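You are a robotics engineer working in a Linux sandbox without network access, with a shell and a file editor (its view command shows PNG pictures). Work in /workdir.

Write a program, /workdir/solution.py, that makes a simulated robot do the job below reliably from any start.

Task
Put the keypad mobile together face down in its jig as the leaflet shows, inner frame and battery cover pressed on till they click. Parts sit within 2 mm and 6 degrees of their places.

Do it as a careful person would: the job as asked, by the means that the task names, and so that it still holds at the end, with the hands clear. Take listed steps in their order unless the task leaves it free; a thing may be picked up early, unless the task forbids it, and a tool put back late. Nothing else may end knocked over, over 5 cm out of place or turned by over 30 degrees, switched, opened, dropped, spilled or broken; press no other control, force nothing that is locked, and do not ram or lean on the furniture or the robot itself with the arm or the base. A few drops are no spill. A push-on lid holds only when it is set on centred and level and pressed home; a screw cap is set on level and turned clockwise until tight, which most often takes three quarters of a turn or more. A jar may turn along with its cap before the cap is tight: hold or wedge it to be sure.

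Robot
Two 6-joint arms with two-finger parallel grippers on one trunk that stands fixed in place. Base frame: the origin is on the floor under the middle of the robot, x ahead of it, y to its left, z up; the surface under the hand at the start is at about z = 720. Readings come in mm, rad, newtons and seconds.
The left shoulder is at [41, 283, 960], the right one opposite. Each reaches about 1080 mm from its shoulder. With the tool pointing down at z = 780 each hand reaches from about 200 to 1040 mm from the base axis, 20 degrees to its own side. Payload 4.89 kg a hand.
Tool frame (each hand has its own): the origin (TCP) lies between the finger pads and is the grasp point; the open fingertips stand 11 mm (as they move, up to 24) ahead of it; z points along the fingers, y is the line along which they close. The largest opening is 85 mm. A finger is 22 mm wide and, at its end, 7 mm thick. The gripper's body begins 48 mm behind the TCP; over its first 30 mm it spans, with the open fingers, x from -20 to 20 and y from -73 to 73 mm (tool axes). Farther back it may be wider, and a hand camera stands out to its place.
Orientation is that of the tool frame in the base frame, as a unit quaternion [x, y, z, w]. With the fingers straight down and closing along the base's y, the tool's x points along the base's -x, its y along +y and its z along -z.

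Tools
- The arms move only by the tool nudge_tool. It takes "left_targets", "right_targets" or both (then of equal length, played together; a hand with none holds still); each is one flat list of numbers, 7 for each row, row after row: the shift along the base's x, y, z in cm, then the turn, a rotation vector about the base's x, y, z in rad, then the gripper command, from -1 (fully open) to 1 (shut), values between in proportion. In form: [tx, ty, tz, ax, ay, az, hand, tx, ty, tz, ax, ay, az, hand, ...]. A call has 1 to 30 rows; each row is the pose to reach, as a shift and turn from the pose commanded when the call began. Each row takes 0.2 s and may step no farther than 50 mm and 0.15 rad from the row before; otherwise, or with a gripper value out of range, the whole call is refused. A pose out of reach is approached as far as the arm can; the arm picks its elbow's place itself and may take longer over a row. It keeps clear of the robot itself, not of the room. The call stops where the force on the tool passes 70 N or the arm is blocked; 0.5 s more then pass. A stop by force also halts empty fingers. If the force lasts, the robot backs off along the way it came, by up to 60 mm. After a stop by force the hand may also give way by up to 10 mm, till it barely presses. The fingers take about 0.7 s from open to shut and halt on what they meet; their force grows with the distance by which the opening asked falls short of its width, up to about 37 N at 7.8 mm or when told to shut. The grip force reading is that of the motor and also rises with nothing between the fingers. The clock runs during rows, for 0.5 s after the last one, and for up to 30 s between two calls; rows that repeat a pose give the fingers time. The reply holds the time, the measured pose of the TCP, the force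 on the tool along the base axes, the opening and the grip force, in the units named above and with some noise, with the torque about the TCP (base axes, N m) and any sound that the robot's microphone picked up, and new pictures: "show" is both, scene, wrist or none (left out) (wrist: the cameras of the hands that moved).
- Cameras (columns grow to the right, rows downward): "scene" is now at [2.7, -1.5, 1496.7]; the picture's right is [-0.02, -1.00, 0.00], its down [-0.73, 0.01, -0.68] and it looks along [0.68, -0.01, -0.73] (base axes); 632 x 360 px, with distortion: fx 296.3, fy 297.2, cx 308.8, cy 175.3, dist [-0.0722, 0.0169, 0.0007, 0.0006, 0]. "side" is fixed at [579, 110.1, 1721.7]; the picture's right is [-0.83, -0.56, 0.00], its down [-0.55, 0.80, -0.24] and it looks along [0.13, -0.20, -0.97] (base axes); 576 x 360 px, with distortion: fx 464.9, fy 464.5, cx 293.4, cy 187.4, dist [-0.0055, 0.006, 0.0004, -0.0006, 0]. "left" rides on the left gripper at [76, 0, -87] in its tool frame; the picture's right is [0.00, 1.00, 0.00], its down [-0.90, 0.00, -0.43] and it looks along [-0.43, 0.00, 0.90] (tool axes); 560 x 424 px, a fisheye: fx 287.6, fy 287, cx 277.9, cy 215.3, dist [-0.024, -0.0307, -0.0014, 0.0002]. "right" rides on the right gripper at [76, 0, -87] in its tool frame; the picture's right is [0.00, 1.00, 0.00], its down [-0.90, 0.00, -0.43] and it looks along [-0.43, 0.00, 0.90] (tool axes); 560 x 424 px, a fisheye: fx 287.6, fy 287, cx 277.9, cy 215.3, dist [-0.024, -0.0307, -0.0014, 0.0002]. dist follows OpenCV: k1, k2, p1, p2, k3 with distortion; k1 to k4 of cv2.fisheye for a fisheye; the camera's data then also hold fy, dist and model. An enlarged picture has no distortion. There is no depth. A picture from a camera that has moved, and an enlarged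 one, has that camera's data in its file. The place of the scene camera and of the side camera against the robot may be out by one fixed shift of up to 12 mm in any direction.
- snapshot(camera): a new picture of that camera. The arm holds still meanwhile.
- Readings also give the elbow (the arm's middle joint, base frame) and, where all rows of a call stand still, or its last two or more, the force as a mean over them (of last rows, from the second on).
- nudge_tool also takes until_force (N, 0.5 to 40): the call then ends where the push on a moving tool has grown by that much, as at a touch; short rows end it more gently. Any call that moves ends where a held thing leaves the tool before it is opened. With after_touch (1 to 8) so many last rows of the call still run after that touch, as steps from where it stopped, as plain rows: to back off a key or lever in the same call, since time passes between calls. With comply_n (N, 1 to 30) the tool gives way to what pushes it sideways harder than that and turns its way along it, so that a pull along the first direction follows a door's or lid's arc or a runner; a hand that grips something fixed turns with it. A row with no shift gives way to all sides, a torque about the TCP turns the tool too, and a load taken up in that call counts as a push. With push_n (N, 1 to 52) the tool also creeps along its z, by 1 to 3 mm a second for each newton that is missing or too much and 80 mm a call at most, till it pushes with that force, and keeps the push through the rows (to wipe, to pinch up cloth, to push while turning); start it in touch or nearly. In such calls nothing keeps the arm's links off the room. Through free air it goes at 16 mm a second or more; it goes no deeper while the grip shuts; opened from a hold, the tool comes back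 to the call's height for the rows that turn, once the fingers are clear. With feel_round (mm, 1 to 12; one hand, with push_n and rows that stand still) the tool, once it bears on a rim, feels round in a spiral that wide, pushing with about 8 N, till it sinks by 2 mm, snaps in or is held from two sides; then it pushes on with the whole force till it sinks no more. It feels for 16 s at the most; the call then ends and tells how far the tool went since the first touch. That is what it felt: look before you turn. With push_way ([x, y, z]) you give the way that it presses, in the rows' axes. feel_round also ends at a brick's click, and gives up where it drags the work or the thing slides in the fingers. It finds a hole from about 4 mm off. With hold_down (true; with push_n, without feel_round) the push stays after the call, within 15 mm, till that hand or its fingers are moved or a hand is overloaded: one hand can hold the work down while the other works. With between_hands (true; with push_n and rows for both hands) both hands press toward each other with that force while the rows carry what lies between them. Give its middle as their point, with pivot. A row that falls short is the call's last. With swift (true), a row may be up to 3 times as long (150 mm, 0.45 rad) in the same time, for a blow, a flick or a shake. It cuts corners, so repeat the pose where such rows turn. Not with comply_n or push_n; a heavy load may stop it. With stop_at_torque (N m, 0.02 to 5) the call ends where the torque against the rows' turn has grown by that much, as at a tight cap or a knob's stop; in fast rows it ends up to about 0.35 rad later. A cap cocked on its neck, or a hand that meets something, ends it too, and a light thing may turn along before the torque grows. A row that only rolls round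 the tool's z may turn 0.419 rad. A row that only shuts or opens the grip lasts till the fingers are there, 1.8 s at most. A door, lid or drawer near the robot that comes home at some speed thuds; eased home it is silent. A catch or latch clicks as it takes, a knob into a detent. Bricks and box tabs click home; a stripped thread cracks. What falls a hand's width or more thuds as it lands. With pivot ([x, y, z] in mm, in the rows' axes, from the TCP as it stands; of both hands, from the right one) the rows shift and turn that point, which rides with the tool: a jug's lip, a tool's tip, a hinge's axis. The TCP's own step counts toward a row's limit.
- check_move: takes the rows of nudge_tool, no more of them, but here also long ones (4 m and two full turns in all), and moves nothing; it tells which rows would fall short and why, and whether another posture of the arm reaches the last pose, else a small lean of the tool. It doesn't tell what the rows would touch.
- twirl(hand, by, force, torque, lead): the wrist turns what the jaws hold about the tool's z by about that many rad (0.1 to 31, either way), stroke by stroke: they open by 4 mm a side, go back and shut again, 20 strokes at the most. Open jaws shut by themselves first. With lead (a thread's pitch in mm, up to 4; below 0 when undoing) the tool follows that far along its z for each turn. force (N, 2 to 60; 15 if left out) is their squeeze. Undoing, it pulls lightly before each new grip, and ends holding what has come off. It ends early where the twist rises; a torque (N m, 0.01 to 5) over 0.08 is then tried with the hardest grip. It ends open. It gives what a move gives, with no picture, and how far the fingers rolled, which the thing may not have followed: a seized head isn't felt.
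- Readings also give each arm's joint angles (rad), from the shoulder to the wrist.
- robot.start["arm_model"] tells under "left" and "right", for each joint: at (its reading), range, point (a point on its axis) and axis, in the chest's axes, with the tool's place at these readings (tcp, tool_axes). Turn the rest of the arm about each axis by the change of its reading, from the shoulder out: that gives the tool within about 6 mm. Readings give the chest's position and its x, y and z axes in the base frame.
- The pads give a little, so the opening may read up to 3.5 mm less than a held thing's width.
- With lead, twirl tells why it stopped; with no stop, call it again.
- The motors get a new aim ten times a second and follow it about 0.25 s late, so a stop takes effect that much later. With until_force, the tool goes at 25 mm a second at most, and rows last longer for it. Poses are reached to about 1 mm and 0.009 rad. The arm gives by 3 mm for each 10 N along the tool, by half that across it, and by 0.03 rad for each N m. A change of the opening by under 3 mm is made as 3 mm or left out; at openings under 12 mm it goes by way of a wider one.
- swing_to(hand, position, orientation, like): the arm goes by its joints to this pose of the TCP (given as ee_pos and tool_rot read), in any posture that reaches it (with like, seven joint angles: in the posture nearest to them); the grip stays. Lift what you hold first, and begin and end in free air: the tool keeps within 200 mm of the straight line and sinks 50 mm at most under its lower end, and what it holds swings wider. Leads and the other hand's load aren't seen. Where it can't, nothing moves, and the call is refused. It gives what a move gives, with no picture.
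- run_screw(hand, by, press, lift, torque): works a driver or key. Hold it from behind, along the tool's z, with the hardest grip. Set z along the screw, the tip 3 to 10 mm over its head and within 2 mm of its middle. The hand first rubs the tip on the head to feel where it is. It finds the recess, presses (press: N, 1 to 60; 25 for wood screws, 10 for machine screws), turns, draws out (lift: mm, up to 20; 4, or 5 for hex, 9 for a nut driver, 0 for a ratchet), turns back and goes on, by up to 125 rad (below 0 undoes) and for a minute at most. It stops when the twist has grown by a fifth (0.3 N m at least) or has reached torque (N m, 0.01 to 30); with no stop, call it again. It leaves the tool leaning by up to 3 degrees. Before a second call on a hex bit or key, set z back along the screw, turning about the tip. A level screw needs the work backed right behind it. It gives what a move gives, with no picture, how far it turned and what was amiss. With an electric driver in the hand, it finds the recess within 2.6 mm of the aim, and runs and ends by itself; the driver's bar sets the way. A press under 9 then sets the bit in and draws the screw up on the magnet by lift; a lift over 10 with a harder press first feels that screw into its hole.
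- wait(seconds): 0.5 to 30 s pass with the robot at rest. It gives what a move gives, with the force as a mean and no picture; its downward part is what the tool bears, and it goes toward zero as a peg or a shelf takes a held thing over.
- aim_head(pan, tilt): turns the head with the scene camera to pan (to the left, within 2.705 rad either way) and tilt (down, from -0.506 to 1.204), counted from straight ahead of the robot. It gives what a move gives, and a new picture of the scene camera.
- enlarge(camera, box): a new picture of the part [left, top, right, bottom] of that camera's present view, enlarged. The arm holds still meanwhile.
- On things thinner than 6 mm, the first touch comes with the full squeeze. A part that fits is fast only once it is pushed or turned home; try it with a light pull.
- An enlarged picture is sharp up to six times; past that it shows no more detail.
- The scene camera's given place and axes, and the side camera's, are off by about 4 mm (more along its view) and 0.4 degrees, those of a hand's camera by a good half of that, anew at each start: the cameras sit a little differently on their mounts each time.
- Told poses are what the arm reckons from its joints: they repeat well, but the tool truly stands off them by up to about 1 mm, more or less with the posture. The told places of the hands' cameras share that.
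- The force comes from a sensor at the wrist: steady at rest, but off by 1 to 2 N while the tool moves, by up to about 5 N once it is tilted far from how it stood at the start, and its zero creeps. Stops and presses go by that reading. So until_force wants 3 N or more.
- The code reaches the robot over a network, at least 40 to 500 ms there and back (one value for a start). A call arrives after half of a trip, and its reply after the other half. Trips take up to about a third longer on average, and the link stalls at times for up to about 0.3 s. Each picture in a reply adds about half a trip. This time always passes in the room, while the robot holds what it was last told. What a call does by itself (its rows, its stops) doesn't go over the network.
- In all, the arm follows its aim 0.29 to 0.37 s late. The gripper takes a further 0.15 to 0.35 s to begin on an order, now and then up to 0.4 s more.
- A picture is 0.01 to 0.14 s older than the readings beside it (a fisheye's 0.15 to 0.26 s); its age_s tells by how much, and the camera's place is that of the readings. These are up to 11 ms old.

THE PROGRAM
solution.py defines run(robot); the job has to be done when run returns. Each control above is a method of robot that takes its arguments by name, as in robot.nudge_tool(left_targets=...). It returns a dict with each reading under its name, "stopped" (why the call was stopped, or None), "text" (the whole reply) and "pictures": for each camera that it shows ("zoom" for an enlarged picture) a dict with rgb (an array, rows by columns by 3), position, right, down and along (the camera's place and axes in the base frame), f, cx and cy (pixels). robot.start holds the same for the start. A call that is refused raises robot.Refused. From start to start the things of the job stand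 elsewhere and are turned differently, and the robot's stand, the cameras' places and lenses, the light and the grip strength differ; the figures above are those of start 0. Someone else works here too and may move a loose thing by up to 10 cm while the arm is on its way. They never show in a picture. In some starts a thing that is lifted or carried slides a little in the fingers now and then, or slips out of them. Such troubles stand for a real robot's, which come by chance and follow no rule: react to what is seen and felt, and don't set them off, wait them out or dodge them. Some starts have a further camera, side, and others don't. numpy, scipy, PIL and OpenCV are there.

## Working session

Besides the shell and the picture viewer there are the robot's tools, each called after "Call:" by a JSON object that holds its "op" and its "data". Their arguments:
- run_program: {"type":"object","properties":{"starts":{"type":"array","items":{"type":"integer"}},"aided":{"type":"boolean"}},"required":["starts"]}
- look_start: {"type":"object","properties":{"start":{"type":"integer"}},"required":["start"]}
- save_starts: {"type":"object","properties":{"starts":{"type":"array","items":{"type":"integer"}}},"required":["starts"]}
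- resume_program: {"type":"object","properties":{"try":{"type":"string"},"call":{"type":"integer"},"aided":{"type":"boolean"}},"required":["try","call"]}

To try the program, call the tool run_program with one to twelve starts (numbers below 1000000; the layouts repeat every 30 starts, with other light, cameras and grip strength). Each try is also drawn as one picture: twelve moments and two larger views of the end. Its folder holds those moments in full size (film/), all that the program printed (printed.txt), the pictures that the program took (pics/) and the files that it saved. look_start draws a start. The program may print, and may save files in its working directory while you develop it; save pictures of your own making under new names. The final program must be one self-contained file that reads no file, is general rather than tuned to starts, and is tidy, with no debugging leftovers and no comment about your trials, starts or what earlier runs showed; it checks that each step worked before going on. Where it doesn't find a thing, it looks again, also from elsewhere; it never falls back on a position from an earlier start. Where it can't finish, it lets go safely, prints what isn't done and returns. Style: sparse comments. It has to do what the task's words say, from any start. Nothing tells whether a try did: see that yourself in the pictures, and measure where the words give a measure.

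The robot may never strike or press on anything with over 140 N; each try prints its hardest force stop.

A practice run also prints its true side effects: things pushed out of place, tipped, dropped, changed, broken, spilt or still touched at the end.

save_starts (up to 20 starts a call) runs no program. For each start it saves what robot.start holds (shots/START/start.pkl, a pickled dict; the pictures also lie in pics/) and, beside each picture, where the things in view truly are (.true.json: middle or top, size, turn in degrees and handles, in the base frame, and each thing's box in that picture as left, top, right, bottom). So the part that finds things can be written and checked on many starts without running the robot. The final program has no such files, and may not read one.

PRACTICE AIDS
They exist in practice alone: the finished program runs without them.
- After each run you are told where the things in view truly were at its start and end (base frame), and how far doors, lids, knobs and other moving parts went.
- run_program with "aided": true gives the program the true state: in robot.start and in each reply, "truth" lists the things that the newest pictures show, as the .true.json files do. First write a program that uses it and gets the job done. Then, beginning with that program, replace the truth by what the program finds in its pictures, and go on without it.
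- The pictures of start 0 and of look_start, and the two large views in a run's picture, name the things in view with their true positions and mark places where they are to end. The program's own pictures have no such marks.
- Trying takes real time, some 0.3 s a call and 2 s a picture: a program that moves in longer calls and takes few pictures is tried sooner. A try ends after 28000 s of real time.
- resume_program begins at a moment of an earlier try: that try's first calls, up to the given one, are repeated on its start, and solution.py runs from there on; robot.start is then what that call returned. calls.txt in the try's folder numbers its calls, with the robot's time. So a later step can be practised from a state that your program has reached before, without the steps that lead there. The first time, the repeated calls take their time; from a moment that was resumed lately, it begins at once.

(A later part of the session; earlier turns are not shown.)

Call:
{"op": "run_program", "data": {"starts": [93,100,20,21,22,23,24,25,26,27,28,29]}}

```text
start 93: the program ran to its end; ended at 1353 s after 676 calls; force stops 0; side effects: none; picture: runs/065_start93/film.png
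truly, at the start (base frame, mm): blue front shell middle [774.0, 81.0, 725.0], turned -110.0 degrees; red earpiece middle [906.0, -92.0, 722.0], turned 13.0 degrees; silver charging socket middle [960.0, 182.0, 722.0], turned -84.0 degrees; white display middle [763.0, -35.0, 722.0], turned -142.0 degrees; grey keypad middle [769.0, 225.0, 723.0], turned 103.0 degrees; green main board middle [916.0, 70.0, 730.0], turned -77.0 degrees; yellow torch lamp middle [915.0, -53.0, 723.0], turned -108.0 degrees; black phone camera middle [726.0, -177.0, 723.0], turned -7.0 degrees; gold vibration motor middle [752.0, -126.0, 723.0], turned -28.0 degrees; orange ringer middle [811.0, -226.0, 723.0], turned -158.0 degrees; keypad mobile battery middle [977.0, -260.0, 723.0], turned 45.0 degrees; grey inner frame middle [626.0, -107.0, 725.0], turned 4.0 degrees; blue battery cover middle [648.0, 29.0, 724.0], turned 65.0 degrees; brown mailer right inner wall middle [722.0, 367.0, 721.0], turned to 0.0 degrees (shut 90.0, open 0.0); brown mailer right front ear middle [637.0, 440.0, 721.0], turned to -0.0 degrees (shut 90.0, open 0.0); brown mailer right wall top middle [722.0, 399.0, 721.0], turned to 0.0 degrees (shut 90.0, open 0.0)
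truly, at the end (base frame, mm): blue front shell middle [840.0, -30.0, 741.0], turned -90.0 degrees; red earpiece middle [840.0, 24.0, 740.0], turned 90.0 degrees; silver charging socket middle [840.0, -85.0, 740.0], turned -90.0 degrees; white display middle [840.0, -5.0, 740.0], turned -90.0 degrees; grey keypad middle [840.0, -53.0, 740.0], turned -90.0 degrees; green main board middle [841.0, -30.0, 745.0], turned -90.0 degrees; yellow torch lamp middle [840.0, 24.0, 751.0], turned 90.0 degrees; black phone camera middle [840.0, 10.0, 751.0], turned 0.0 degrees; gold vibration motor middle [841.0, -26.0, 751.0], turned -34.0 degrees; orange ringer middle [840.0, -8.0, 751.0], turned -90.0 degrees; keypad mobile battery middle [840.0, -62.0, 751.0], turned -90.0 degrees; grey inner frame middle [840.0, -30.0, 745.0], turned -90.0 degrees; blue battery cover middle [840.0, -30.0, 752.0], turned -90.0 degrees; brown mailer front wall middle [636.0, 560.0, 721.0], turned to 0.0 degrees (shut 90.0, open 0.0); brown mailer right front ear middle [637.0, 440.0, 721.0], turned to -0.0 degrees (shut 90.0, open 0.0); brown mailer left front ear middle [637.0, 680.0, 721.0], turned to -0.0 degrees (shut 90.0, open 0.0)
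truly, parts that move: brown mailer right inner wall turns from 90 (shut) to 0 (open) degrees: 0 at the start, 0 to 0 on the way, 0 at the end; brown mailer right front ear turns from 90 (shut) to 0 (open) degrees: -0 at the start, -0 to -0 on the way, -0 at the end; brown mailer right wall top turns from 90 (shut) to 0 (open) degrees: 0 at the start, 0 to 0 on the way, 0 at the end; brown mailer front wall turns from 90 (shut) to 0 (open) degrees: 0 at the start, 0 to 0 on the way, 0 at the end; brown mailer left front ear turns from 90 (shut) to 0 (open) degrees: -0 at the start, -0 to -0 on the way, -0 at the end; brown mailer right lid wing turns from 90 (shut) to 0 (open) degrees: 0 at the start, 0 to 0 on the way, 0 at the end
Trying again, as the keypad slipped out of the fingers.
The mobile is assembled.
real 2757s cpu 148s

start 100: the program ran to its end; ended at 1198 s after 579 calls; force stops 0; side effects: none; picture: runs/065_start100/film.png
truly, at the start (base frame, mm): blue front shell middle [799.0, 239.0, 725.0], turned -98.0 degrees; red earpiece middle [767.0, -16.0, 722.0], turned 44.0 degrees; silver charging socket middle [871.0, -121.0, 722.0], turned -97.0 degrees; white display middle [859.0, -179.0, 722.0], turned -70.0 degrees; grey keypad middle [693.0, 198.0, 723.0], turned 164.0 degrees; green main board middle [968.0, 75.0, 730.0], turned -85.0 degrees; yellow torch lamp middle [751.0, -85.0, 723.0], turned 167.0 degrees; black phone camera middle [922.0, -180.0, 723.0], turned -86.0 degrees; gold vibration motor middle [794.0, -194.0, 723.0], turned -179.0 degrees; orange ringer middle [659.0, -142.0, 723.0], turned -18.0 degrees; keypad mobile battery middle [986.0, -45.0, 723.0], turned 85.0 degrees; grey inner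 frame middle [673.0, 14.0, 725.0], turned 89.0 degrees; blue battery cover middle [646.0, 313.0, 724.0], turned 3.0 degrees; return label middle [873.0, 355.0, 795.0], turned -90.0 degrees; brown mailer right inner wall middle [722.0, 417.0, 721.0], turned to 0.0 degrees (shut 90.0, open 0.0); brown mailer right wall top middle [722.0, 449.0, 721.0], turned to 0.0 degrees (shut 90.0, open 0.0)
truly, at the end (base frame, mm): blue front shell middle [840.0, 19.0, 741.0], turned -90.0 degrees; red earpiece middle [840.0, 73.0, 740.0], turned 90.0 degrees; silver charging socket middle [841.0, -35.0, 740.0], turned 90.0 degrees; white display middle [840.0, 45.0, 740.0], turned -90.0 degrees; grey keypad middle [841.0, -3.0, 740.0], turned -90.0 degrees; green main board middle [841.0, 19.0, 745.0], turned -90.0 degrees; yellow torch lamp middle [841.0, 74.0, 751.0], turned -90.0 degrees; black phone camera middle [841.0, 59.0, 751.0], turned 0.0 degrees; gold vibration motor middle [841.0, 23.0, 751.0], turned -89.0 degrees; orange ringer middle [841.0, 41.0, 751.0], turned 90.0 degrees; keypad mobile battery middle [840.0, -12.0, 751.0], turned -90.0 degrees; grey inner frame middle [840.0, 19.0, 745.0], turned -90.0 degrees; blue battery cover middle [840.0, 19.0, 752.0], turned -90.0 degrees; brown mailer right front ear middle [637.0, 490.0, 721.0], turned to -0.0 degrees (shut 90.0, open 0.0); brown mailer front wall middle [636.0, 610.0, 721.0], turned to 0.0 degrees (shut 90.0, open 0.0); brown mailer left front ear middle [637.0, 730.0, 721.0], turned to -0.0 degrees (shut 90.0, open 0.0)
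truly, parts that move: brown mailer right inner wall turns from 90 (shut) to 0 (open) degrees: 0 at the start, 0 to 0 on the way, 0 at the end; brown mailer right wall top turns from 90 (shut) to 0 (open) degrees: 0 at the start, 0 to 0 on the way, 0 at the end; brown mailer right front ear turns from 90 (shut) to 0 (open) degrees: -0 at the start, -0 to -0 on the way, -0 at the end; brown mailer front wall turns from 90 (shut) to 0 (open) degrees: 0 at the start, 0 to 0 on the way, 0 at the end; brown mailer left front ear turns from 90 (shut) to 0 (open) degrees: -0 at the start, -0 to -0 on the way, -0 at the end
Trying again, as the inner frame is not where it was.
The mobile is assembled.
real 2430s cpu 137s

start 20: the program ran to its end; ended at 1071 s after 559 calls; force stops 0; side effects: none; picture: runs/065_start20/film.png
truly, at the start (base frame, mm): blue front shell middle [716.0, -39.0, 725.0], turned -91.0 degrees; red earpiece middle [753.0, 113.0, 722.0], turned -80.0 degrees; silver charging socket middle [786.0, 134.0, 722.0], turned -25.0 degrees; white display middle [871.0, -174.0, 722.0], turned 1.0 degrees; grey keypad middle [647.0, 71.0, 723.0], turned -30.0 degrees; green main board middle [951.0, -7.0, 730.0], turned -89.0 degrees; yellow torch lamp middle [841.0, -258.0, 723.0], turned 64.0 degrees; black phone camera middle [873.0, 115.0, 723.0], turned 1.0 degrees; gold vibration motor middle [928.0, -266.0, 723.0], turned 51.0 degrees; orange ringer middle [916.0, -108.0, 723.0], turned 143.0 degrees; keypad mobile battery middle [761.0, -276.0, 723.0], turned 37.0 degrees; grey inner frame middle [635.0, -178.0, 725.0], turned -85.0 degrees; blue battery cover middle [672.0, 222.0, 724.0], turned 78.0 degrees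; brown mailer right inner wall middle [722.0, 367.0, 721.0], turned to 0.0 degrees (shut 90.0, open 0.0); return label middle [873.0, 305.0, 795.0], turned -90.0 degrees; brown mailer right wall top middle [722.0, 399.0, 721.0], turned to 0.0 degrees (shut 90.0, open 0.0)
truly, at the end (base frame, mm): blue front shell middle [840.0, -30.0, 741.0], turned -90.0 degrees; red earpiece middle [840.0, 24.0, 740.0], turned 90.0 degrees; silver charging socket middle [840.0, -85.0, 740.0], turned -90.0 degrees; white display middle [840.0, -5.0, 740.0], turned -90.0 degrees; grey keypad middle [840.0, -53.0, 740.0], turned -90.0 degrees; green main board middle [840.0, -30.0, 745.0], turned -90.0 degrees; yellow torch lamp middle [840.0, 24.0, 751.0], turned 90.0 degrees; black phone camera middle [840.0, 10.0, 751.0], turned 91.0 degrees; gold vibration motor middle [840.0, -27.0, 751.0], turned 143.0 degrees; orange ringer middle [840.0, -8.0, 751.0], turned -90.0 degrees; keypad mobile battery middle [840.0, -62.0, 751.0], turned -90.0 degrees; grey inner frame middle [840.0, -30.0, 745.0], turned -90.0 degrees; blue battery cover middle [840.0, -30.0, 752.0], turned -90.0 degrees; brown mailer front wall middle [636.0, 560.0, 721.0], turned to 0.0 degrees (shut 90.0, open 0.0); brown mailer right front ear middle [637.0, 440.0, 721.0], turned to -0.0 degrees (shut 90.0, open 0.0); brown mailer left front ear middle [637.0, 680.0, 721.0], turned to -0.0 degrees (shut 90.0, open 0.0)
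truly, parts that move: brown mailer right inner wall turns from 90 (shut) to 0 (open) degrees: 0 at the start, 0 to 0 on the way, 0 at the end; brown mailer right wall top turns from 90 (shut) to 0 (open) degrees: 0 at the start, 0 to 0 on the way, 0 at the end; brown mailer front wall turns from 90 (shut) to 0 (open) degrees: 0 at the start, 0 to 0 on the way, 0 at the end; brown mailer right front ear turns from 90 (shut) to 0 (open) degrees: -0 at the start, -0 to -0 on the way, -0 at the end; brown mailer left front ear turns from 90 (shut) to 0 (open) degrees: -0 at the start, -0 to -0 on the way, -0 at the end
Trying again, as the battery cover is not where it was.
The mobile is assembled.
real 2283s cpu 137s

start 21: the program ran to its end; ended at 1209 s after 614 calls; force stops 0; side effects: none; picture: runs/065_start21/film.png
truly, at the start (base frame, mm): blue front shell middle [641.0, -185.0, 725.0], turned 74.0 degrees; red earpiece middle [766.0, 148.0, 722.0], turned -95.0 degrees; silver charging socket middle [877.0, 157.0, 722.0], turned -9.0 degrees; white display middle [566.0, 208.0, 722.0], turned 28.0 degrees; grey keypad middle [726.0, -99.0, 723.0], turned 95.0 degrees; green main board middle [918.0, -14.0, 730.0], turned -107.0 degrees; yellow torch lamp middle [907.0, -207.0, 723.0], turned 108.0 degrees; black phone camera middle [755.0, -168.0, 723.0], turned -137.0 degrees; gold vibration motor middle [839.0, 15.0, 723.0], turned -161.0 degrees; orange ringer middle [634.0, -60.0, 723.0], turned 57.0 degrees; keypad mobile battery middle [838.0, -257.0, 723.0], turned -128.0 degrees; grey inner frame middle [625.0, 33.0, 725.0], turned 1.0 degrees; blue battery cover middle [649.0, 154.0, 724.0], turned -84.0 degrees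; return label middle [823.0, 305.0, 795.0], turned -90.0 degrees; brown mailer right inner wall middle [672.0, 367.0, 721.0], turned to 0.0 degrees (shut 90.0, open 0.0); label feeder middle [866.0, 305.0, 757.0], turned -90.0 degrees
truly, at the end (base frame, mm): blue front shell middle [790.0, -30.0, 741.0], turned -90.0 degrees; red earpiece middle [791.0, 24.0, 740.0], turned 90.0 degrees; white display middle [790.0, -5.0, 740.0], turned -90.0 degrees; grey keypad middle [790.0, -53.0, 740.0], turned -90.0 degrees; green main board middle [790.0, -30.0, 745.0], turned -90.0 degrees; yellow torch lamp middle [790.0, 24.0, 751.0], turned -89.0 degrees; black phone camera middle [790.0, 10.0, 751.0], turned -1.0 degrees; orange ringer middle [790.0, -8.0, 751.0], turned 90.0 degrees; keypad mobile battery middle [790.0, -62.0, 751.0], turned -90.0 degrees; grey inner frame middle [790.0, -30.0, 745.0], turned -90.0 degrees; blue battery cover middle [790.0, -30.0, 752.0], turned -90.0 degrees; brown mailer front wall middle [586.0, 560.0, 721.0], turned to 0.0 degrees (shut 90.0, open 0.0); brown mailer right front ear middle [587.0, 440.0, 721.0], turned to -0.0 degrees (shut 90.0, open 0.0); brown mailer left front ear middle [587.0, 680.0, 721.0], turned to -0.0 degrees (shut 90.0, open 0.0); brown mailer middle [672.0, 560.0, 721.0], turned -90.0 degrees; brown mailer right outer wall middle [672.0, 432.0, 721.0], turned to -0.0 degrees (shut 90.0, open 0.0)
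truly, parts that move: brown mailer right inner wall turns from 90 (shut) to 0 (open) degrees: 0 at the start, 0 to 0 on the way, 0 at the end; brown mailer right wall top turns from 90 (shut) to 0 (open) degrees: 0 at the start, 0 to 0 on the way, 0 at the end; brown mailer front wall turns from 90 (shut) to 0 (open) degrees: 0 at the start, 0 to 0 on the way, 0 at the end; brown mailer right front ear turns from 90 (shut) to 0 (open) degrees: -0 at the start, -0 to -0 on the way, -0 at the end; brown mailer left front ear turns from 90 (shut) to 0 (open) degrees: -0 at the start, -0 to -0 on the way, -0 at the end; brown mailer right outer wall turns from 90 (shut) to 0 (open) degrees: -0 at the start, -0 to -0 on the way, -0 at the end
Trying again, as the fingers missed the display.
Trying again, as the display is not where it was.
The mobile is assembled.
real 2441s cpu 155s

start 22: the program ran to its end; ended at 1389 s after 692 calls; force stops 0; side effects: none; picture: runs/065_start22/film.png
truly, at the start (base frame, mm): blue front shell middle [735.0, -213.0, 725.0], turned -114.0 degrees; red earpiece middle [988.0, 82.0, 722.0], turned 157.0 degrees; silver charging socket middle [629.0, 179.0, 722.0], turned 115.0 degrees; white display middle [675.0, 87.0, 722.0], turned 43.0 degrees; grey keypad middle [874.0, 101.0, 723.0], turned -147.0 degrees; green main board middle [935.0, -60.0, 730.0], turned -90.0 degrees; yellow torch lamp middle [839.0, -257.0, 723.0], turned 36.0 degrees; black phone camera middle [901.0, -199.0, 723.0], turned 73.0 degrees; gold vibration motor middle [614.0, -111.0, 723.0], turned 12.0 degrees; orange ringer middle [984.0, -54.0, 723.0], turned 94.0 degrees; keypad mobile battery middle [617.0, -270.0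, 723.0], turned 46.0 degrees; grey inner frame middle [703.0, -33.0, 725.0], turned -44.0 degrees; blue battery cover middle [729.0, 203.0, 724.0], turned -175.0 degrees; return label middle [873.0, 255.0, 795.0], turned -90.0 degrees; brown mailer right inner wall middle [722.0, 317.0, 721.0], turned to 0.0 degrees (shut 90.0, open 0.0); brown mailer right wall top middle [722.0, 349.0, 721.0], turned to 0.0 degrees (shut 90.0, open 0.0)
truly, at the end (base frame, mm): blue front shell middle [840.0, -80.0, 741.0], turned -90.0 degrees; red earpiece middle [841.0, -26.0, 740.0], turned -90.0 degrees; silver charging socket middle [841.0, -135.0, 740.0], turned 90.0 degrees; white display middle [841.0, -55.0, 740.0], turned -90.0 degrees; grey keypad middle [841.0, -103.0, 740.0], turned -90.0 degrees; green main board middle [841.0, -80.0, 745.0], turned -90.0 degrees; yellow torch lamp middle [840.0, -25.0, 751.0], turned 90.0 degrees; black phone camera middle [840.0, -40.0, 751.0], turned -180.0 degrees; gold vibration motor middle [840.0, -76.0, 751.0], turned 101.0 degrees; orange ringer middle [840.0, -58.0, 751.0], turned -90.0 degrees; keypad mobile battery middle [841.0, -112.0, 751.0], turned -90.0 degrees; grey inner frame middle [840.0, -80.0, 745.0], turned -90.0 degrees; blue battery cover middle [840.0, -80.0, 752.0], turned -90.0 degrees; brown mailer front wall middle [636.0, 510.0, 721.0], turned to 0.0 degrees (shut 90.0, open 0.0); brown mailer left front ear middle [637.0, 630.0, 721.0], turned to -0.0 degrees (shut 90.0, open 0.0); brown mailer right front ear middle [637.0, 390.0, 721.0], turned to -0.0 degrees (shut 90.0, open 0.0)
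truly, parts that move: brown mailer right inner wall turns from 90 (shut) to 0 (open) degrees: 0 at the start, 0 to 0 on the way, 0 at the end; brown mailer right wall top turns from 90 (shut) to 0 (open) degrees: 0 at the start, 0 to 0 on the way, 0 at the end; brown mailer right front ear turns from 90 (shut) to 0 (open) degrees: -0 at the start, -0 to -0 on the way, -0 at the end; brown mailer front wall turns from 90 (shut) to 0 (open) degrees: 0 at the start, 0 to 0 on the way, 0 at the end; brown mailer left front ear turns from 90 (shut) to 0 (open) degrees: -0 at the start, -0 to -0 on the way, -0 at the end
Trying again, as the display has slid in the fingers.
The mobile is assembled.
real 2763s cpu 153s

start 23: the program ran to its end; ended at 1795 s after 835 calls; force stops 0; side effects: none; picture: runs/065_start23/film.png
truly, at the start (base frame, mm): blue front shell middle [757.0, -41.0, 725.0], turned -83.0 degrees; red earpiece middle [656.0, 47.0, 722.0], turned -153.0 degrees; silver charging socket middle [908.0, 97.0, 722.0], turned 40.0 degrees; white display middle [871.0, 179.0, 722.0], turned 113.0 degrees; grey keypad middle [915.0, -204.0, 723.0], turned -29.0 degrees; green main board middle [936.0, -26.0, 730.0], turned -97.0 degrees; yellow torch lamp middle [973.0, -254.0, 723.0], turned -52.0 degrees; black phone camera middle [725.0, -170.0, 723.0], turned -158.0 degrees; gold vibration motor middle [856.0, -257.0, 723.0], turned 4.0 degrees; orange ringer middle [894.0, -141.0, 723.0], turned 101.0 degrees; keypad mobile battery middle [819.0, -190.0, 723.0], turned -22.0 degrees; grey inner frame middle [625.0, -122.0, 725.0], turned -92.0 degrees; blue battery cover middle [710.0, 209.0, 724.0], turned -84.0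 degrees; return label middle [873.0, 305.0, 795.0], turned -90.0 degrees; brown mailer right inner wall middle [722.0, 367.0, 721.0], turned to 0.0 degrees (shut 90.0, open 0.0); brown mailer right wall top middle [722.0, 399.0, 721.0], turned to 0.0 degrees (shut 90.0, open 0.0)
truly, at the end (base frame, mm): blue front shell middle [840.0, -30.0, 741.0], turned -90.0 degrees; red earpiece middle [841.0, 24.0, 740.0], turned -90.0 degrees; silver charging socket middle [840.0, -85.0, 740.0], turned -90.0 degrees; white display middle [840.0, -6.0, 740.0], turned -90.0 degrees; grey keypad middle [840.0, -54.0, 740.0], turned -90.0 degrees; green main board middle [841.0, -30.0, 745.0], turned -90.0 degrees; yellow torch lamp middle [841.0, 24.0, 751.0], turned -90.0 degrees; black phone camera middle [841.0, 10.0, 751.0], turned -90.0 degrees; gold vibration motor middle [840.0, -27.0, 751.0], turned 97.0 degrees; orange ringer middle [841.0, -9.0, 751.0], turned -90.0 degrees; keypad mobile battery middle [840.0, -62.0, 751.0], turned -90.0 degrees; grey inner frame middle [840.0, -30.0, 745.0], turned -90.0 degrees; blue battery cover middle [840.0, -30.0, 752.0], turned -90.0 degrees; brown mailer front wall middle [636.0, 560.0, 721.0], turned to 0.0 degrees (shut 90.0, open 0.0); brown mailer right front ear middle [637.0, 440.0, 721.0], turned to -0.0 degrees (shut 90.0, open 0.0); brown mailer left front ear middle [637.0, 680.0, 721.0], turned to -0.0 degrees (shut 90.0, open 0.0)
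truly, parts that move: brown mailer right inner wall turns from 90 (shut) to 0 (open) degrees: 0 at the start, 0 to 0 on the way, 0 at the end; brown mailer right wall top turns from 90 (shut) to 0 (open) degrees: 0 at the start, 0 to 0 on the way, 0 at the end; brown mailer front wall turns from 90 (shut) to 0 (open) degrees: 0 at the start, 0 to 0 on the way, 0 at the end; brown mailer right front ear turns from 90 (shut) to 0 (open) degrees: -0 at the start, -0 to -0 on the way, -0 at the end; brown mailer left front ear turns from 90 (shut) to 0 (open) degrees: -0 at the start, -0 to -0 on the way, -0 at the end
Trying again, as the fingers missed the front shell.
Trying again, as the fingers missed the front shell.
Trying again, as the fingers missed the front shell.
Trying again, as the keypad is not where it was.
Trying again, as the torch lamp slipped out of the fingers.
Trying again, as the battery slipped out of the fingers.
Trying again, as the battery cover slipped out of the fingers.
The mobile is assembled.
real 3291s cpu 313s

start 24: the program ran to its end; ended at 1381 s after 666 calls; force stops 0; side effects: none; picture: runs/065_start24/film.png
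truly, at the start (base frame, mm): blue front shell middle [680.0, 55.0, 725.0], turned -89.0 degrees; red earpiece middle [570.0, 208.0, 722.0], turned -8.0 degrees; silver charging socket middle [943.0, 196.0, 722.0], turned -5.0 degrees; white display middle [803.0, 290.0, 722.0], turned 149.0 degrees; grey keypad middle [882.0, 180.0, 723.0], turned -158.0 degrees; green main board middle [876.0, 75.0, 730.0], turned -90.0 degrees; yellow torch lamp middle [944.0, 31.0, 723.0], turned -131.0 degrees; black phone camera middle [860.0, -55.0, 723.0], turned 96.0 degrees; gold vibration motor middle [638.0, -129.0, 723.0], turned 158.0 degrees; orange ringer middle [895.0, -233.0, 723.0], turned 14.0 degrees; keypad mobile battery middle [608.0, 28.0, 723.0], turned -178.0 degrees; grey inner frame middle [725.0, -118.0, 725.0], turned 98.0 degrees; blue battery cover middle [710.0, 313.0, 724.0], turned -92.0 degrees; return label middle [823.0, 405.0, 795.0], turned -90.0 degrees; brown mailer right inner wall middle [672.0, 467.0, 721.0], turned to 0.0 degrees (shut 90.0, open 0.0); brown mailer right wall top middle [672.0, 499.0, 721.0], turned to 0.0 degrees (shut 90.0, open 0.0)
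truly, at the end (base frame, mm): blue front shell middle [791.0, 69.0, 741.0], turned -90.0 degrees; red earpiece middle [790.0, 124.0, 740.0], turned 90.0 degrees; silver charging socket middle [791.0, 14.0, 740.0], turned -90.0 degrees; white display middle [790.0, 94.0, 740.0], turned -90.0 degrees; grey keypad middle [790.0, 47.0, 740.0], turned -90.0 degrees; green main board middle [790.0, 70.0, 745.0], turned -90.0 degrees; yellow torch lamp middle [790.0, 124.0, 751.0], turned -90.0 degrees; black phone camera middle [790.0, 109.0, 751.0], turned -180.0 degrees; gold vibration motor middle [790.0, 73.0, 751.0], turned -110.0 degrees; orange ringer middle [790.0, 92.0, 751.0], turned 90.0 degrees; keypad mobile battery middle [790.0, 38.0, 751.0], turned -90.0 degrees; grey inner frame middle [791.0, 69.0, 745.0], turned -90.0 degrees; blue battery cover middle [791.0, 69.0, 752.0], turned -90.0 degrees; brown mailer right front ear middle [587.0, 540.0, 721.0], turned to -0.0 degrees (shut 90.0, open 0.0); brown mailer front wall middle [586.0, 660.0, 721.0], turned to 0.0 degrees (shut 90.0, open 0.0); brown mailer right outer wall middle [672.0, 532.0, 721.0], turned to -0.0 degrees (shut 90.0, open 0.0)
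truly, parts that move: brown mailer right inner wall turns from 90 (shut) to 0 (open) degrees: 0 at the start, 0 to 0 on the way, 0 at the end; brown mailer right wall top turns from 90 (shut) to 0 (open) degrees: 0 at the start, 0 to 0 on the way, 0 at the end; brown mailer right front ear turns from 90 (shut) to 0 (open) degrees: -0 at the start, -0 to -0 on the way, -0 at the end; brown mailer front wall turns from 90 (shut) to 0 (open) degrees: 0 at the start, 0 to 0 on the way, 0 at the end; brown mailer right outer wall turns from 90 (shut) to 0 (open) degrees: -0 at the start, -0 to -0 on the way, -0 at the end
Trying again, as the display slipped out of the fingers.
Trying again, as the battery slipped out of the fingers.
Trying again, as the battery slipped out of the fingers.
The mobile is assembled.
real 2876s cpu 187s

start 25: the program ran to its end; ended at 1185 s after 576 calls; force stops 0; side effects: none; picture: runs/065_start25/film.png
truly, at the start (base frame, mm): blue front shell middle [759.0, 67.0, 725.0], turned 83.0 degrees; red earpiece middle [698.0, 81.0, 722.0], turned -59.0 degrees; silver charging socket middle [951.0, 261.0, 722.0], turned -86.0 degrees; white display middle [652.0, 141.0, 722.0], turned -136.0 degrees; grey keypad middle [814.0, 265.0, 723.0], turned -94.0 degrees; green main board middle [930.0, 84.0, 730.0], turned -89.0 degrees; yellow torch lamp middle [739.0, 186.0, 723.0], turned 37.0 degrees; black phone camera middle [864.0, -185.0, 723.0], turned -43.0 degrees; gold vibration motor middle [983.0, 34.0, 723.0], turned -37.0 degrees; orange ringer middle [818.0, -73.0, 723.0], turned 109.0 degrees; keypad mobile battery middle [891.0, 203.0, 723.0], turned 150.0 degrees; grey inner frame middle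 [659.0, -130.0, 725.0], turned -7.0 degrees; blue battery cover middle [653.0, 359.0, 724.0], turned -1.0 degrees; brown mailer right inner wall middle [722.0, 467.0, 721.0], turned to 0.0 degrees (shut 90.0, open 0.0); brown mailer right front ear middle [637.0, 540.0, 721.0], turned to -0.0 degrees (shut 90.0, open 0.0); brown mailer right wall top middle [722.0, 499.0, 721.0], turned to 0.0 degrees (shut 90.0, open 0.0)
truly, at the end (base frame, mm): blue front shell middle [840.0, 70.0, 741.0], turned -90.0 degrees; red earpiece middle [840.0, 124.0, 740.0], turned 90.0 degrees; silver charging socket middle [840.0, 15.0, 740.0], turned 90.0 degrees; white display middle [840.0, 95.0, 740.0], turned -90.0 degrees; grey keypad middle [840.0, 47.0, 740.0], turned -90.0 degrees; green main board middle [840.0, 70.0, 745.0], turned -90.0 degrees; yellow torch lamp middle [840.0, 124.0, 751.0], turned 90.0 degrees; black phone camera middle [840.0, 109.0, 751.0], turned -90.0 degrees; gold vibration motor middle [841.0, 73.0, 751.0], turned 54.0 degrees; orange ringer middle [840.0, 91.0, 751.0], turned -90.0 degrees; keypad mobile battery middle [840.0, 38.0, 751.0], turned -90.0 degrees; grey inner frame middle [840.0, 70.0, 745.0], turned -90.0 degrees; blue battery cover middle [840.0, 70.0, 752.0], turned -90.0 degrees; brown mailer right front ear middle [637.0, 540.0, 721.0], turned to -0.0 degrees (shut 90.0, open 0.0); brown mailer front wall middle [636.0, 660.0, 721.0], turned to 0.0 degrees (shut 90.0, open 0.0); brown mailer right outer wall middle [722.0, 532.0, 721.0], turned to -0.0 degrees (shut 90.0, open 0.0)
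truly, parts that move: brown mailer right inner wall turns from 90 (shut) to 0 (open) degrees: 0 at the start, 0 to 0 on the way, 0 at the end; brown mailer right front ear turns from 90 (shut) to 0 (open) degrees: -0 at the start, -0 to -0 on the way, -0 at the end; brown mailer right wall top turns from 90 (shut) to 0 (open) degrees: 0 at the start, 0 to 0 on the way, 0 at the end; brown mailer front wall turns from 90 (shut) to 0 (open) degrees: 0 at the start, 0 to 0 on the way, 0 at the end; brown mailer right outer wall turns from 90 (shut) to 0 (open) degrees: -0 at the start, -0 to -0 on the way, -0 at the end
Trying again, as the fingers missed the front shell.
Trying again, as the fingers missed the front shell.
The mobile is assembled.
real 2523s cpu 130s

start 26: the program ran to its end; ended at 1250 s after 575 calls; force stops 0; side effects: none; picture: runs/065_start26/film.png
truly, at the start (base frame, mm): blue front shell middle [748.0, -186.0, 725.0], turned -49.0 degrees; red earpiece middle [744.0, -75.0, 722.0], turned 30.0 degrees; silver charging socket middle [634.0, -99.0, 722.0], turned -52.0 degrees; white display middle [608.0, 201.0, 722.0], turned -77.0 degrees; grey keypad middle [830.0, 77.0, 723.0], turned -125.0 degrees; green main board middle [948.0, -2.0, 730.0], turned -94.0 degrees; yellow torch lamp middle [598.0, -286.0, 723.0], turned 24.0 degrees; black phone camera middle [776.0, -39.0, 723.0], turned 36.0 degrees; gold vibration motor middle [709.0, -288.0, 723.0], turned -33.0 degrees; orange ringer middle [969.0, -325.0, 723.0], turned 157.0 degrees; keypad mobile battery middle [872.0, -250.0, 723.0], turned -25.0 degrees; grey inner frame middle [666.0, 20.0, 725.0], turned -120.0 degrees; blue battery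 cover middle [749.0, 195.0, 724.0], turned -112.0 degrees; brown mailer right inner wall middle [722.0, 317.0, 721.0], turned to 0.0 degrees (shut 90.0, open 0.0); brown mailer right front ear middle [637.0, 390.0, 721.0], turned to -0.0 degrees (shut 90.0, open 0.0); brown mailer right wall top middle [722.0, 349.0, 721.0], turned to 0.0 degrees (shut 90.0, open 0.0)
truly, at the end (base frame, mm): blue front shell middle [840.0, -80.0, 741.0], turned -90.0 degrees; red earpiece middle [840.0, -26.0, 740.0], turned 90.0 degrees; silver charging socket middle [840.0, -135.0, 740.0], turned -90.0 degrees; white display middle [840.0, -55.0, 740.0], turned -90.0 degrees; grey keypad middle [841.0, -103.0, 740.0], turned -90.0 degrees; green main board middle [840.0, -81.0, 745.0], turned -90.0 degrees; yellow torch lamp middle [841.0, -26.0, 751.0], turned 90.0 degrees; black phone camera middle [840.0, -41.0, 751.0], turned 90.0 degrees; gold vibration motor middle [841.0, -77.0, 751.0], turned 56.0 degrees; orange ringer middle [841.0, -59.0, 751.0], turned -90.0 degrees; keypad mobile battery middle [840.0, -112.0, 751.0], turned -90.0 degrees; grey inner frame middle [840.0, -80.0, 745.0], turned -90.0 degrees; blue battery cover middle [840.0, -80.0, 752.0], turned -90.0 degrees; brown mailer front wall middle [636.0, 510.0, 721.0], turned to 0.0 degrees (shut 90.0, open 0.0); brown mailer left front ear middle [637.0, 630.0, 721.0], turned to -0.0 degrees (shut 90.0, open 0.0); brown mailer right front ear middle [637.0, 390.0, 721.0], turned to -0.0 degrees (shut 90.0, open 0.0)
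truly, parts that move: brown mailer right inner wall turns from 90 (shut) to 0 (open) degrees: 0 at the start, 0 to 0 on the way, 0 at the end; brown mailer right front ear turns from 90 (shut) to 0 (open) degrees: -0 at the start, -0 to -0 on the way, -0 at the end; brown mailer right wall top turns from 90 (shut) to 0 (open) degrees: 0 at the start, 0 to 0 on the way, 0 at the end; brown mailer front wall turns from 90 (shut) to 0 (open) degrees: 0 at the start, 0 to 0 on the way, 0 at the end; brown mailer left front ear turns from 90 (shut) to 0 (open) degrees: -0 at the start, -0 to -0 on the way, -0 at the end
Trying again, as the camera is not where it was.
The mobile is assembled.
real 2459s cpu 128s

start 27: the program ran to its end; ended at 1148 s after 589 calls; force stops 0; side effects: none; picture: runs/065_start27/film.png
truly, at the start (base frame, mm): blue front shell middle [574.0, -57.0, 725.0], turned 64.0 degrees; red earpiece middle [705.0, -68.0, 722.0], turned -13.0 degrees; silver charging socket middle [566.0, 240.0, 722.0], turned 64.0 degrees; white display middle [811.0, -117.0, 722.0], turned 91.0 degrees; grey keypad middle [640.0, 247.0, 723.0], turned -43.0 degrees; green main board middle [882.0, 98.0, 730.0], turned -94.0 degrees; yellow torch lamp middle [688.0, 90.0, 723.0], turned -179.0 degrees; black phone camera middle [910.0, -158.0, 723.0], turned -174.0 degrees; gold vibration motor middle [711.0, 0.0, 723.0], turned -11.0 degrees; orange ringer middle [671.0, -124.0, 723.0], turned 118.0 degrees; keypad mobile battery middle [855.0, -7.0, 723.0], turned -102.0 degrees; grey inner frame middle [591.0, 117.0, 725.0], turned 25.0 degrees; blue battery cover middle [811.0, 249.0, 724.0], turned -46.0 degrees; return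 label middle [823.0, 405.0, 795.0], turned -90.0 degrees; brown mailer right inner wall middle [672.0, 467.0, 721.0], turned to 0.0 degrees (shut 90.0, open 0.0); brown mailer right wall top middle [672.0, 499.0, 721.0], turned to 0.0 degrees (shut 90.0, open 0.0)
truly, at the end (base frame, mm): blue front shell middle [790.0, 70.0, 741.0], turned -90.0 degrees; red earpiece middle [790.0, 124.0, 740.0], turned -91.0 degrees; silver charging socket middle [790.0, 15.0, 740.0], turned -90.0 degrees; white display middle [790.0, 94.0, 740.0], turned -90.0 degrees; grey keypad middle [790.0, 47.0, 740.0], turned -90.0 degrees; green main board middle [789.0, 70.0, 745.0], turned -90.0 degrees; yellow torch lamp middle [790.0, 124.0, 751.0], turned -90.0 degrees; black phone camera middle [789.0, 110.0, 751.0], turned -179.0 degrees; gold vibration motor middle [790.0, 74.0, 751.0], turned -13.0 degrees; orange ringer middle [790.0, 92.0, 751.0], turned -90.0 degrees; keypad mobile battery middle [790.0, 38.0, 751.0], turned -90.0 degrees; grey inner frame middle [790.0, 70.0, 745.0], turned -90.0 degrees; blue battery cover middle [790.0, 70.0, 752.0], turned -90.0 degrees; brown mailer right front ear middle [587.0, 540.0, 721.0], turned to -0.0 degrees (shut 90.0, open 0.0); brown mailer front wall middle [586.0, 660.0, 721.0], turned to 0.0 degrees (shut 90.0, open 0.0); brown mailer right outer wall middle [672.0, 532.0, 721.0], turned to -0.0 degrees (shut 90.0, open 0.0)
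truly, parts that move: brown mailer right inner wall turns from 90 (shut) to 0 (open) degrees: 0 at the start, 0 to 0 on the way, 0 at the end; brown mailer right wall top turns from 90 (shut) to 0 (open) degrees: 0 at the start, 0 to 0 on the way, 0 at the end; brown mailer right front ear turns from 90 (shut) to 0 (open) degrees: -0 at the start, -0 to -0 on the way, -0 at the end; brown mailer front wall turns from 90 (shut) to 0 (open) degrees: 0 at the start, 0 to 0 on the way, 0 at the end; brown mailer right outer wall turns from 90 (shut) to 0 (open) degrees: -0 at the start, -0 to -0 on the way, -0 at the end
The mobile is assembled.
real 2431s cpu 132s

start 28: the program ran to its end; ended at 1377 s after 628 calls; force stops 0; side effects: none; picture: runs/065_start28/film.png
truly, at the start (base frame, mm): blue front shell middle [715.0, 35.0, 725.0], turned -85.0 degrees; red earpiece middle [567.0, -42.0, 722.0], turned 28.0 degrees; silver charging socket middle [831.0, 174.0, 722.0], turned -161.0 degrees; white display middle [855.0, 274.0, 722.0], turned -94.0 degrees; grey keypad middle [893.0, -22.0, 723.0], turned -7.0 degrees; green main board middle [885.0, 90.0, 730.0], turned -90.0 degrees; yellow torch lamp middle [890.0, 207.0, 723.0], turned 121.0 degrees; black phone camera middle [759.0, 230.0, 723.0], turned 45.0 degrees; gold vibration motor middle [676.0, -101.0, 723.0], turned -151.0 degrees; orange ringer middle [699.0, -153.0, 723.0], turned -84.0 degrees; keypad mobile battery middle [834.0, -98.0, 723.0], turned -146.0 degrees; grey inner frame middle [573.0, 109.0, 725.0], turned 37.0 degrees; blue battery cover middle [672.0, 345.0, 724.0], turned 153.0 degrees; brown mailer right inner wall middle [672.0, 467.0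, 721.0], turned to 0.0 degrees (shut 90.0, open 0.0); return label middle [823.0, 405.0, 795.0], turned -90.0 degrees; brown mailer right wall top middle [672.0, 499.0, 721.0], turned to 0.0 degrees (shut 90.0, open 0.0)
truly, at the end (base frame, mm): blue front shell middle [790.0, 70.0, 741.0], turned -90.0 degrees; red earpiece middle [790.0, 124.0, 740.0], turned 90.0 degrees; silver charging socket middle [790.0, 14.0, 740.0], turned -90.0 degrees; white display middle [790.0, 95.0, 740.0], turned -90.0 degrees; grey keypad middle [789.0, 47.0, 740.0], turned -90.0 degrees; green main board middle [790.0, 69.0, 745.0], turned -90.0 degrees; yellow torch lamp middle [790.0, 124.0, 751.0], turned -90.0 degrees; black phone camera middle [790.0, 110.0, 751.0], turned 90.0 degrees; gold vibration motor middle [790.0, 73.0, 751.0], turned -56.0 degrees; orange ringer middle [790.0, 92.0, 751.0], turned 90.0 degrees; keypad mobile battery middle [790.0, 37.0, 751.0], turned -90.0 degrees; grey inner frame middle [790.0, 70.0, 745.0], turned -90.0 degrees; blue battery cover middle [790.0, 70.0, 752.0], turned -90.0 degrees; brown mailer right front ear middle [587.0, 540.0, 721.0], turned to -0.0 degrees (shut 90.0, open 0.0); brown mailer front wall middle [586.0, 660.0, 721.0], turned to 0.0 degrees (shut 90.0, open 0.0); brown mailer right outer wall middle [672.0, 532.0, 721.0], turned to -0.0 degrees (shut 90.0, open 0.0)
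truly, parts that move: brown mailer right inner wall turns from 90 (shut) to 0 (open) degrees: 0 at the start, 0 to 0 on the way, 0 at the end; brown mailer right wall top turns from 90 (shut) to 0 (open) degrees: 0 at the start, 0 to 0 on the way, 0 at the end; brown mailer right front ear turns from 90 (shut) to 0 (open) degrees: -0 at the start, -0 to -0 on the way, -0 at the end; brown mailer front wall turns from 90 (shut) to 0 (open) degrees: 0 at the start, 0 to 0 on the way, 0 at the end; brown mailer right outer wall turns from 90 (shut) to 0 (open) degrees: -0 at the start, -0 to -0 on the way, -0 at the end
Trying again, as the fingers are held up beside the front shell.
The mobile is assembled.
real 2773s cpu 238s

start 29: the program ran to its end; ended at 1584 s after 784 calls; force stops 0; side effects: none; picture: runs/065_start29/film.png
truly, at the start (base frame, mm): blue front shell middle [805.0, -69.0, 725.0], turned -104.0 degrees; red earpiece middle [828.0, 36.0, 722.0], turned 25.0 degrees; silver charging socket middle [910.0, -167.0, 722.0], turned -97.0 degrees; white display middle [643.0, 123.0, 722.0], turned -175.0 degrees; grey keypad middle [953.0, 67.0, 723.0], turned -30.0 degrees; green main board middle [1000.0, -65.0, 730.0], turned -76.0 degrees; yellow torch lamp middle [777.0, -319.0, 723.0], turned 8.0 degrees; black phone camera middle [641.0, -75.0, 723.0], turned -76.0 degrees; gold vibration motor middle [722.0, -208.0, 723.0], turned 59.0 degrees; orange ringer middle [895.0, -257.0, 723.0], turned -11.0 degrees; keypad mobile battery middle [962.0, -236.0, 723.0], turned 101.0 degrees; grey inner frame middle [700.0, -63.0, 725.0], turned -95.0 degrees; blue battery cover middle [758.0, 117.0, 724.0], turned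 19.0 degrees; brown mailer right front ear middle [687.0, 390.0, 721.0], turned to -0.0 degrees (shut 90.0, open 0.0); brown mailer right inner wall middle [772.0, 317.0, 721.0], turned to 0.0 degrees (shut 90.0, open 0.0); brown mailer right wall top middle [772.0, 349.0, 721.0], turned to 0.0 degrees (shut 90.0, open 0.0)
truly, at the end (base frame, mm): blue front shell middle [890.0, -80.0, 741.0], turned -90.0 degrees; red earpiece middle [890.0, -25.0, 740.0], turned 90.0 degrees; silver charging socket middle [890.0, -135.0, 740.0], turned -91.0 degrees; white display middle [890.0, -55.0, 740.0], turned -90.0 degrees; grey keypad middle [890.0, -103.0, 740.0], turned -90.0 degrees; green main board middle [890.0, -80.0, 745.0], turned -90.0 degrees; yellow torch lamp middle [890.0, -26.0, 751.0], turned 90.0 degrees; black phone camera middle [890.0, -40.0, 751.0], turned 0.0 degrees; gold vibration motor middle [890.0, -76.0, 751.0], turned 149.0 degrees; orange ringer middle [890.0, -58.0, 751.0], turned 90.0 degrees; keypad mobile battery middle [890.0, -112.0, 751.0], turned -90.0 degrees; grey inner frame middle [890.0, -80.0, 745.0], turned -90.0 degrees; blue battery cover middle [890.0, -80.0, 752.0], turned -90.0 degrees; brown mailer front wall middle [686.0, 510.0, 721.0], turned to 0.0 degrees (shut 90.0, open 0.0); brown mailer left front ear middle [687.0, 630.0, 721.0], turned to -0.0 degrees (shut 90.0, open 0.0); brown mailer right front ear middle [687.0, 390.0, 721.0], turned to -0.0 degrees (shut 90.0, open 0.0)
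truly, parts that move: brown mailer right front ear turns from 90 (shut) to 0 (open) degrees: -0 at the start, -0 to -0 on the way, -0 at the end; brown mailer right inner wall turns from 90 (shut) to 0 (open) degrees: 0 at the start, 0 to 0 on the way, 0 at the end; brown mailer right wall top turns from 90 (shut) to 0 (open) degrees: 0 at the start, 0 to 0 on the way, 0 at the end; brown mailer front wall turns from 90 (shut) to 0 (open) degrees: 0 at the start, 0 to 0 on the way, 0 at the end; brown mailer left front ear turns from 90 (shut) to 0 (open) degrees: -0 at the start, -0 to -0 on the way, -0 at the end
Trying again, as the fingers are held up beside the charging socket.
Trying again, as the fingers are held up beside the charging socket.
Trying again, as the fingers are held up beside the charging socket.
Trying again, as the fingers missed the keypad.
Trying again, as the keypad is not where it was.
Trying again, as the main board does not sit in its place.
The mobile is assembled.
real 3310s cpu 263s
```

```bash
cd /workdir; grep -n "sits\|SOUND\|pressed" runs/065_start21/notes.txt | cut -c1-170; for s in 23 25 28; do python3 seq.py 065_start$s "front shell" | cut -c1-400; done; python3 seq.py 065_start21 display;  python3 seq.py 065_start29 "charging socket"; python3 seq.py 065_start29 keypad; python3 seq.py 065_start29 "main board"; python3 seq.py 065_start93 "front shell"
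```

```text
33:[84] sits front shell [-0.02  0.01  0.41] y-0.1 t0.1 high 0.21 m 0.92
50:[125] sits earpiece [0.56 0.21 0.2 ] y-0.1 t0.0 high 0.22 m 0.92
67:[163] sits charging socket [-0.37  0.24  0.2 ] y0.1 t0.1 high 0.26 m 0.99
100:[227] sits display [0.63 0.82 0.16] y-0.2 t0.3 high 0.01 m 0.73
120:[283] sits keypad [-0.62 -0.29  0.01] y0.1 t0.3 high 0.19 m 1.00
137:[325] sits main board [0.36 0.22 0.14] y0.1 t0.2 high 0.02 m 0.92
154:[361] sits inner frame [-0.49 -0.27  1.45] y0.0 t0.6 high 1.09 m 0.95
155:[365]   SOUND heard: snap
156:[366] pressed 0 33 1
186:[419] sits camera [ 0.08  0.13 -0.  ] y-0.4 t0.1 high -0.29 m 0.97
203:[456] sits vibration motor [-0.61  0.02  0.02] y-0.0 t0.0 high -0.01 m 0.89
220:[492] sits torch lamp [-0.01  0.02 -0.01] y0.6 t0.1 high -0.11 m 0.91
237:[529] sits ringer [ 0.12 -0.16  0.05] y0.0 t0.3 high -0.14 m 0.93
254:[566] sits battery [-0.4  -0.33  0.27] y0.0 t0.4 high -0.09 m 0.94
271:[606] sits battery cover [ 0.95 -0.01  1.42] y-0.1 t0.3 high 1.21 m 0.96
272:[610]   SOUND heard: snap
273:[611] pressed 0 33 1
065_start23 jig [839.56, -29.87]
p7rD/l0/s0 g48/h2.39 MISS p8lD/l0/s0 g48/h2.81 MISS p8lD/l0/s0 g48/h2.34 MISS SHOVE(-8,67)->(-9,68) z-0.2 f@93 
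120 F0(-90,46,0) y-83 t0 p5rD/l0/s0 g56/h0.96
065_start25 jig [839.97, 69.8]
p11lD/l0/s0 g48/h2.41 MISS p13lD/l0/s0 g48/h2.28 MISS p15rD/l-8/s0 g56/h1.20
065_start28 jig [789.76, 70.37]
p96rD/l4/s0 HU CHART p103rD/l0/s0 SHOVE(-13,147)->(-13,148) z-0.1 f@83 
109 F0(-87,103,0) y-85 t0 p4lD/l0/s0 g56/h0.96
065_start21 jig [789.85, -30.02]
p7lD/l0/s0 g28/h0.23 MISS p8rD/l0/s0 NW f@185 
198 F0(-249,286,0) y8 t0 p10lD/l0/s0 g36/h0.55
065_start29 jig [889.96, -80.57]
p96rD/l0/s0 HU p101rD/l0/s0 HU p108rD/l0/s0 HU DRAG(-0,-40)->(0,-40) z5 f@159 
184 F0(20,-127,0) y83 t0 p15rD/l0/s0 g14/h0.95
065_start29 jig [889.96, -80.57]
p38l/l-10/s0 g38/h0.60 p4rD/l0/s0 g32/h1.47 MISS p5rD/l0/s0 NW f@286 
314 F0(-107,-94,0) y-87 t0 p15rD/l0/s0 g38/h3.48
065_start29 jig [889.96, -80.57]
p91lD/l46/s16 g46/h-4.02  the main board does not sit in its place f@411 
423 F0(3,-1,25) y-90 t3 p13rD/l0/s0 g44/h-1.40
065_start93 jig [840.0, -30.71]
p4rD/l0/s0 g56/h1.05
```

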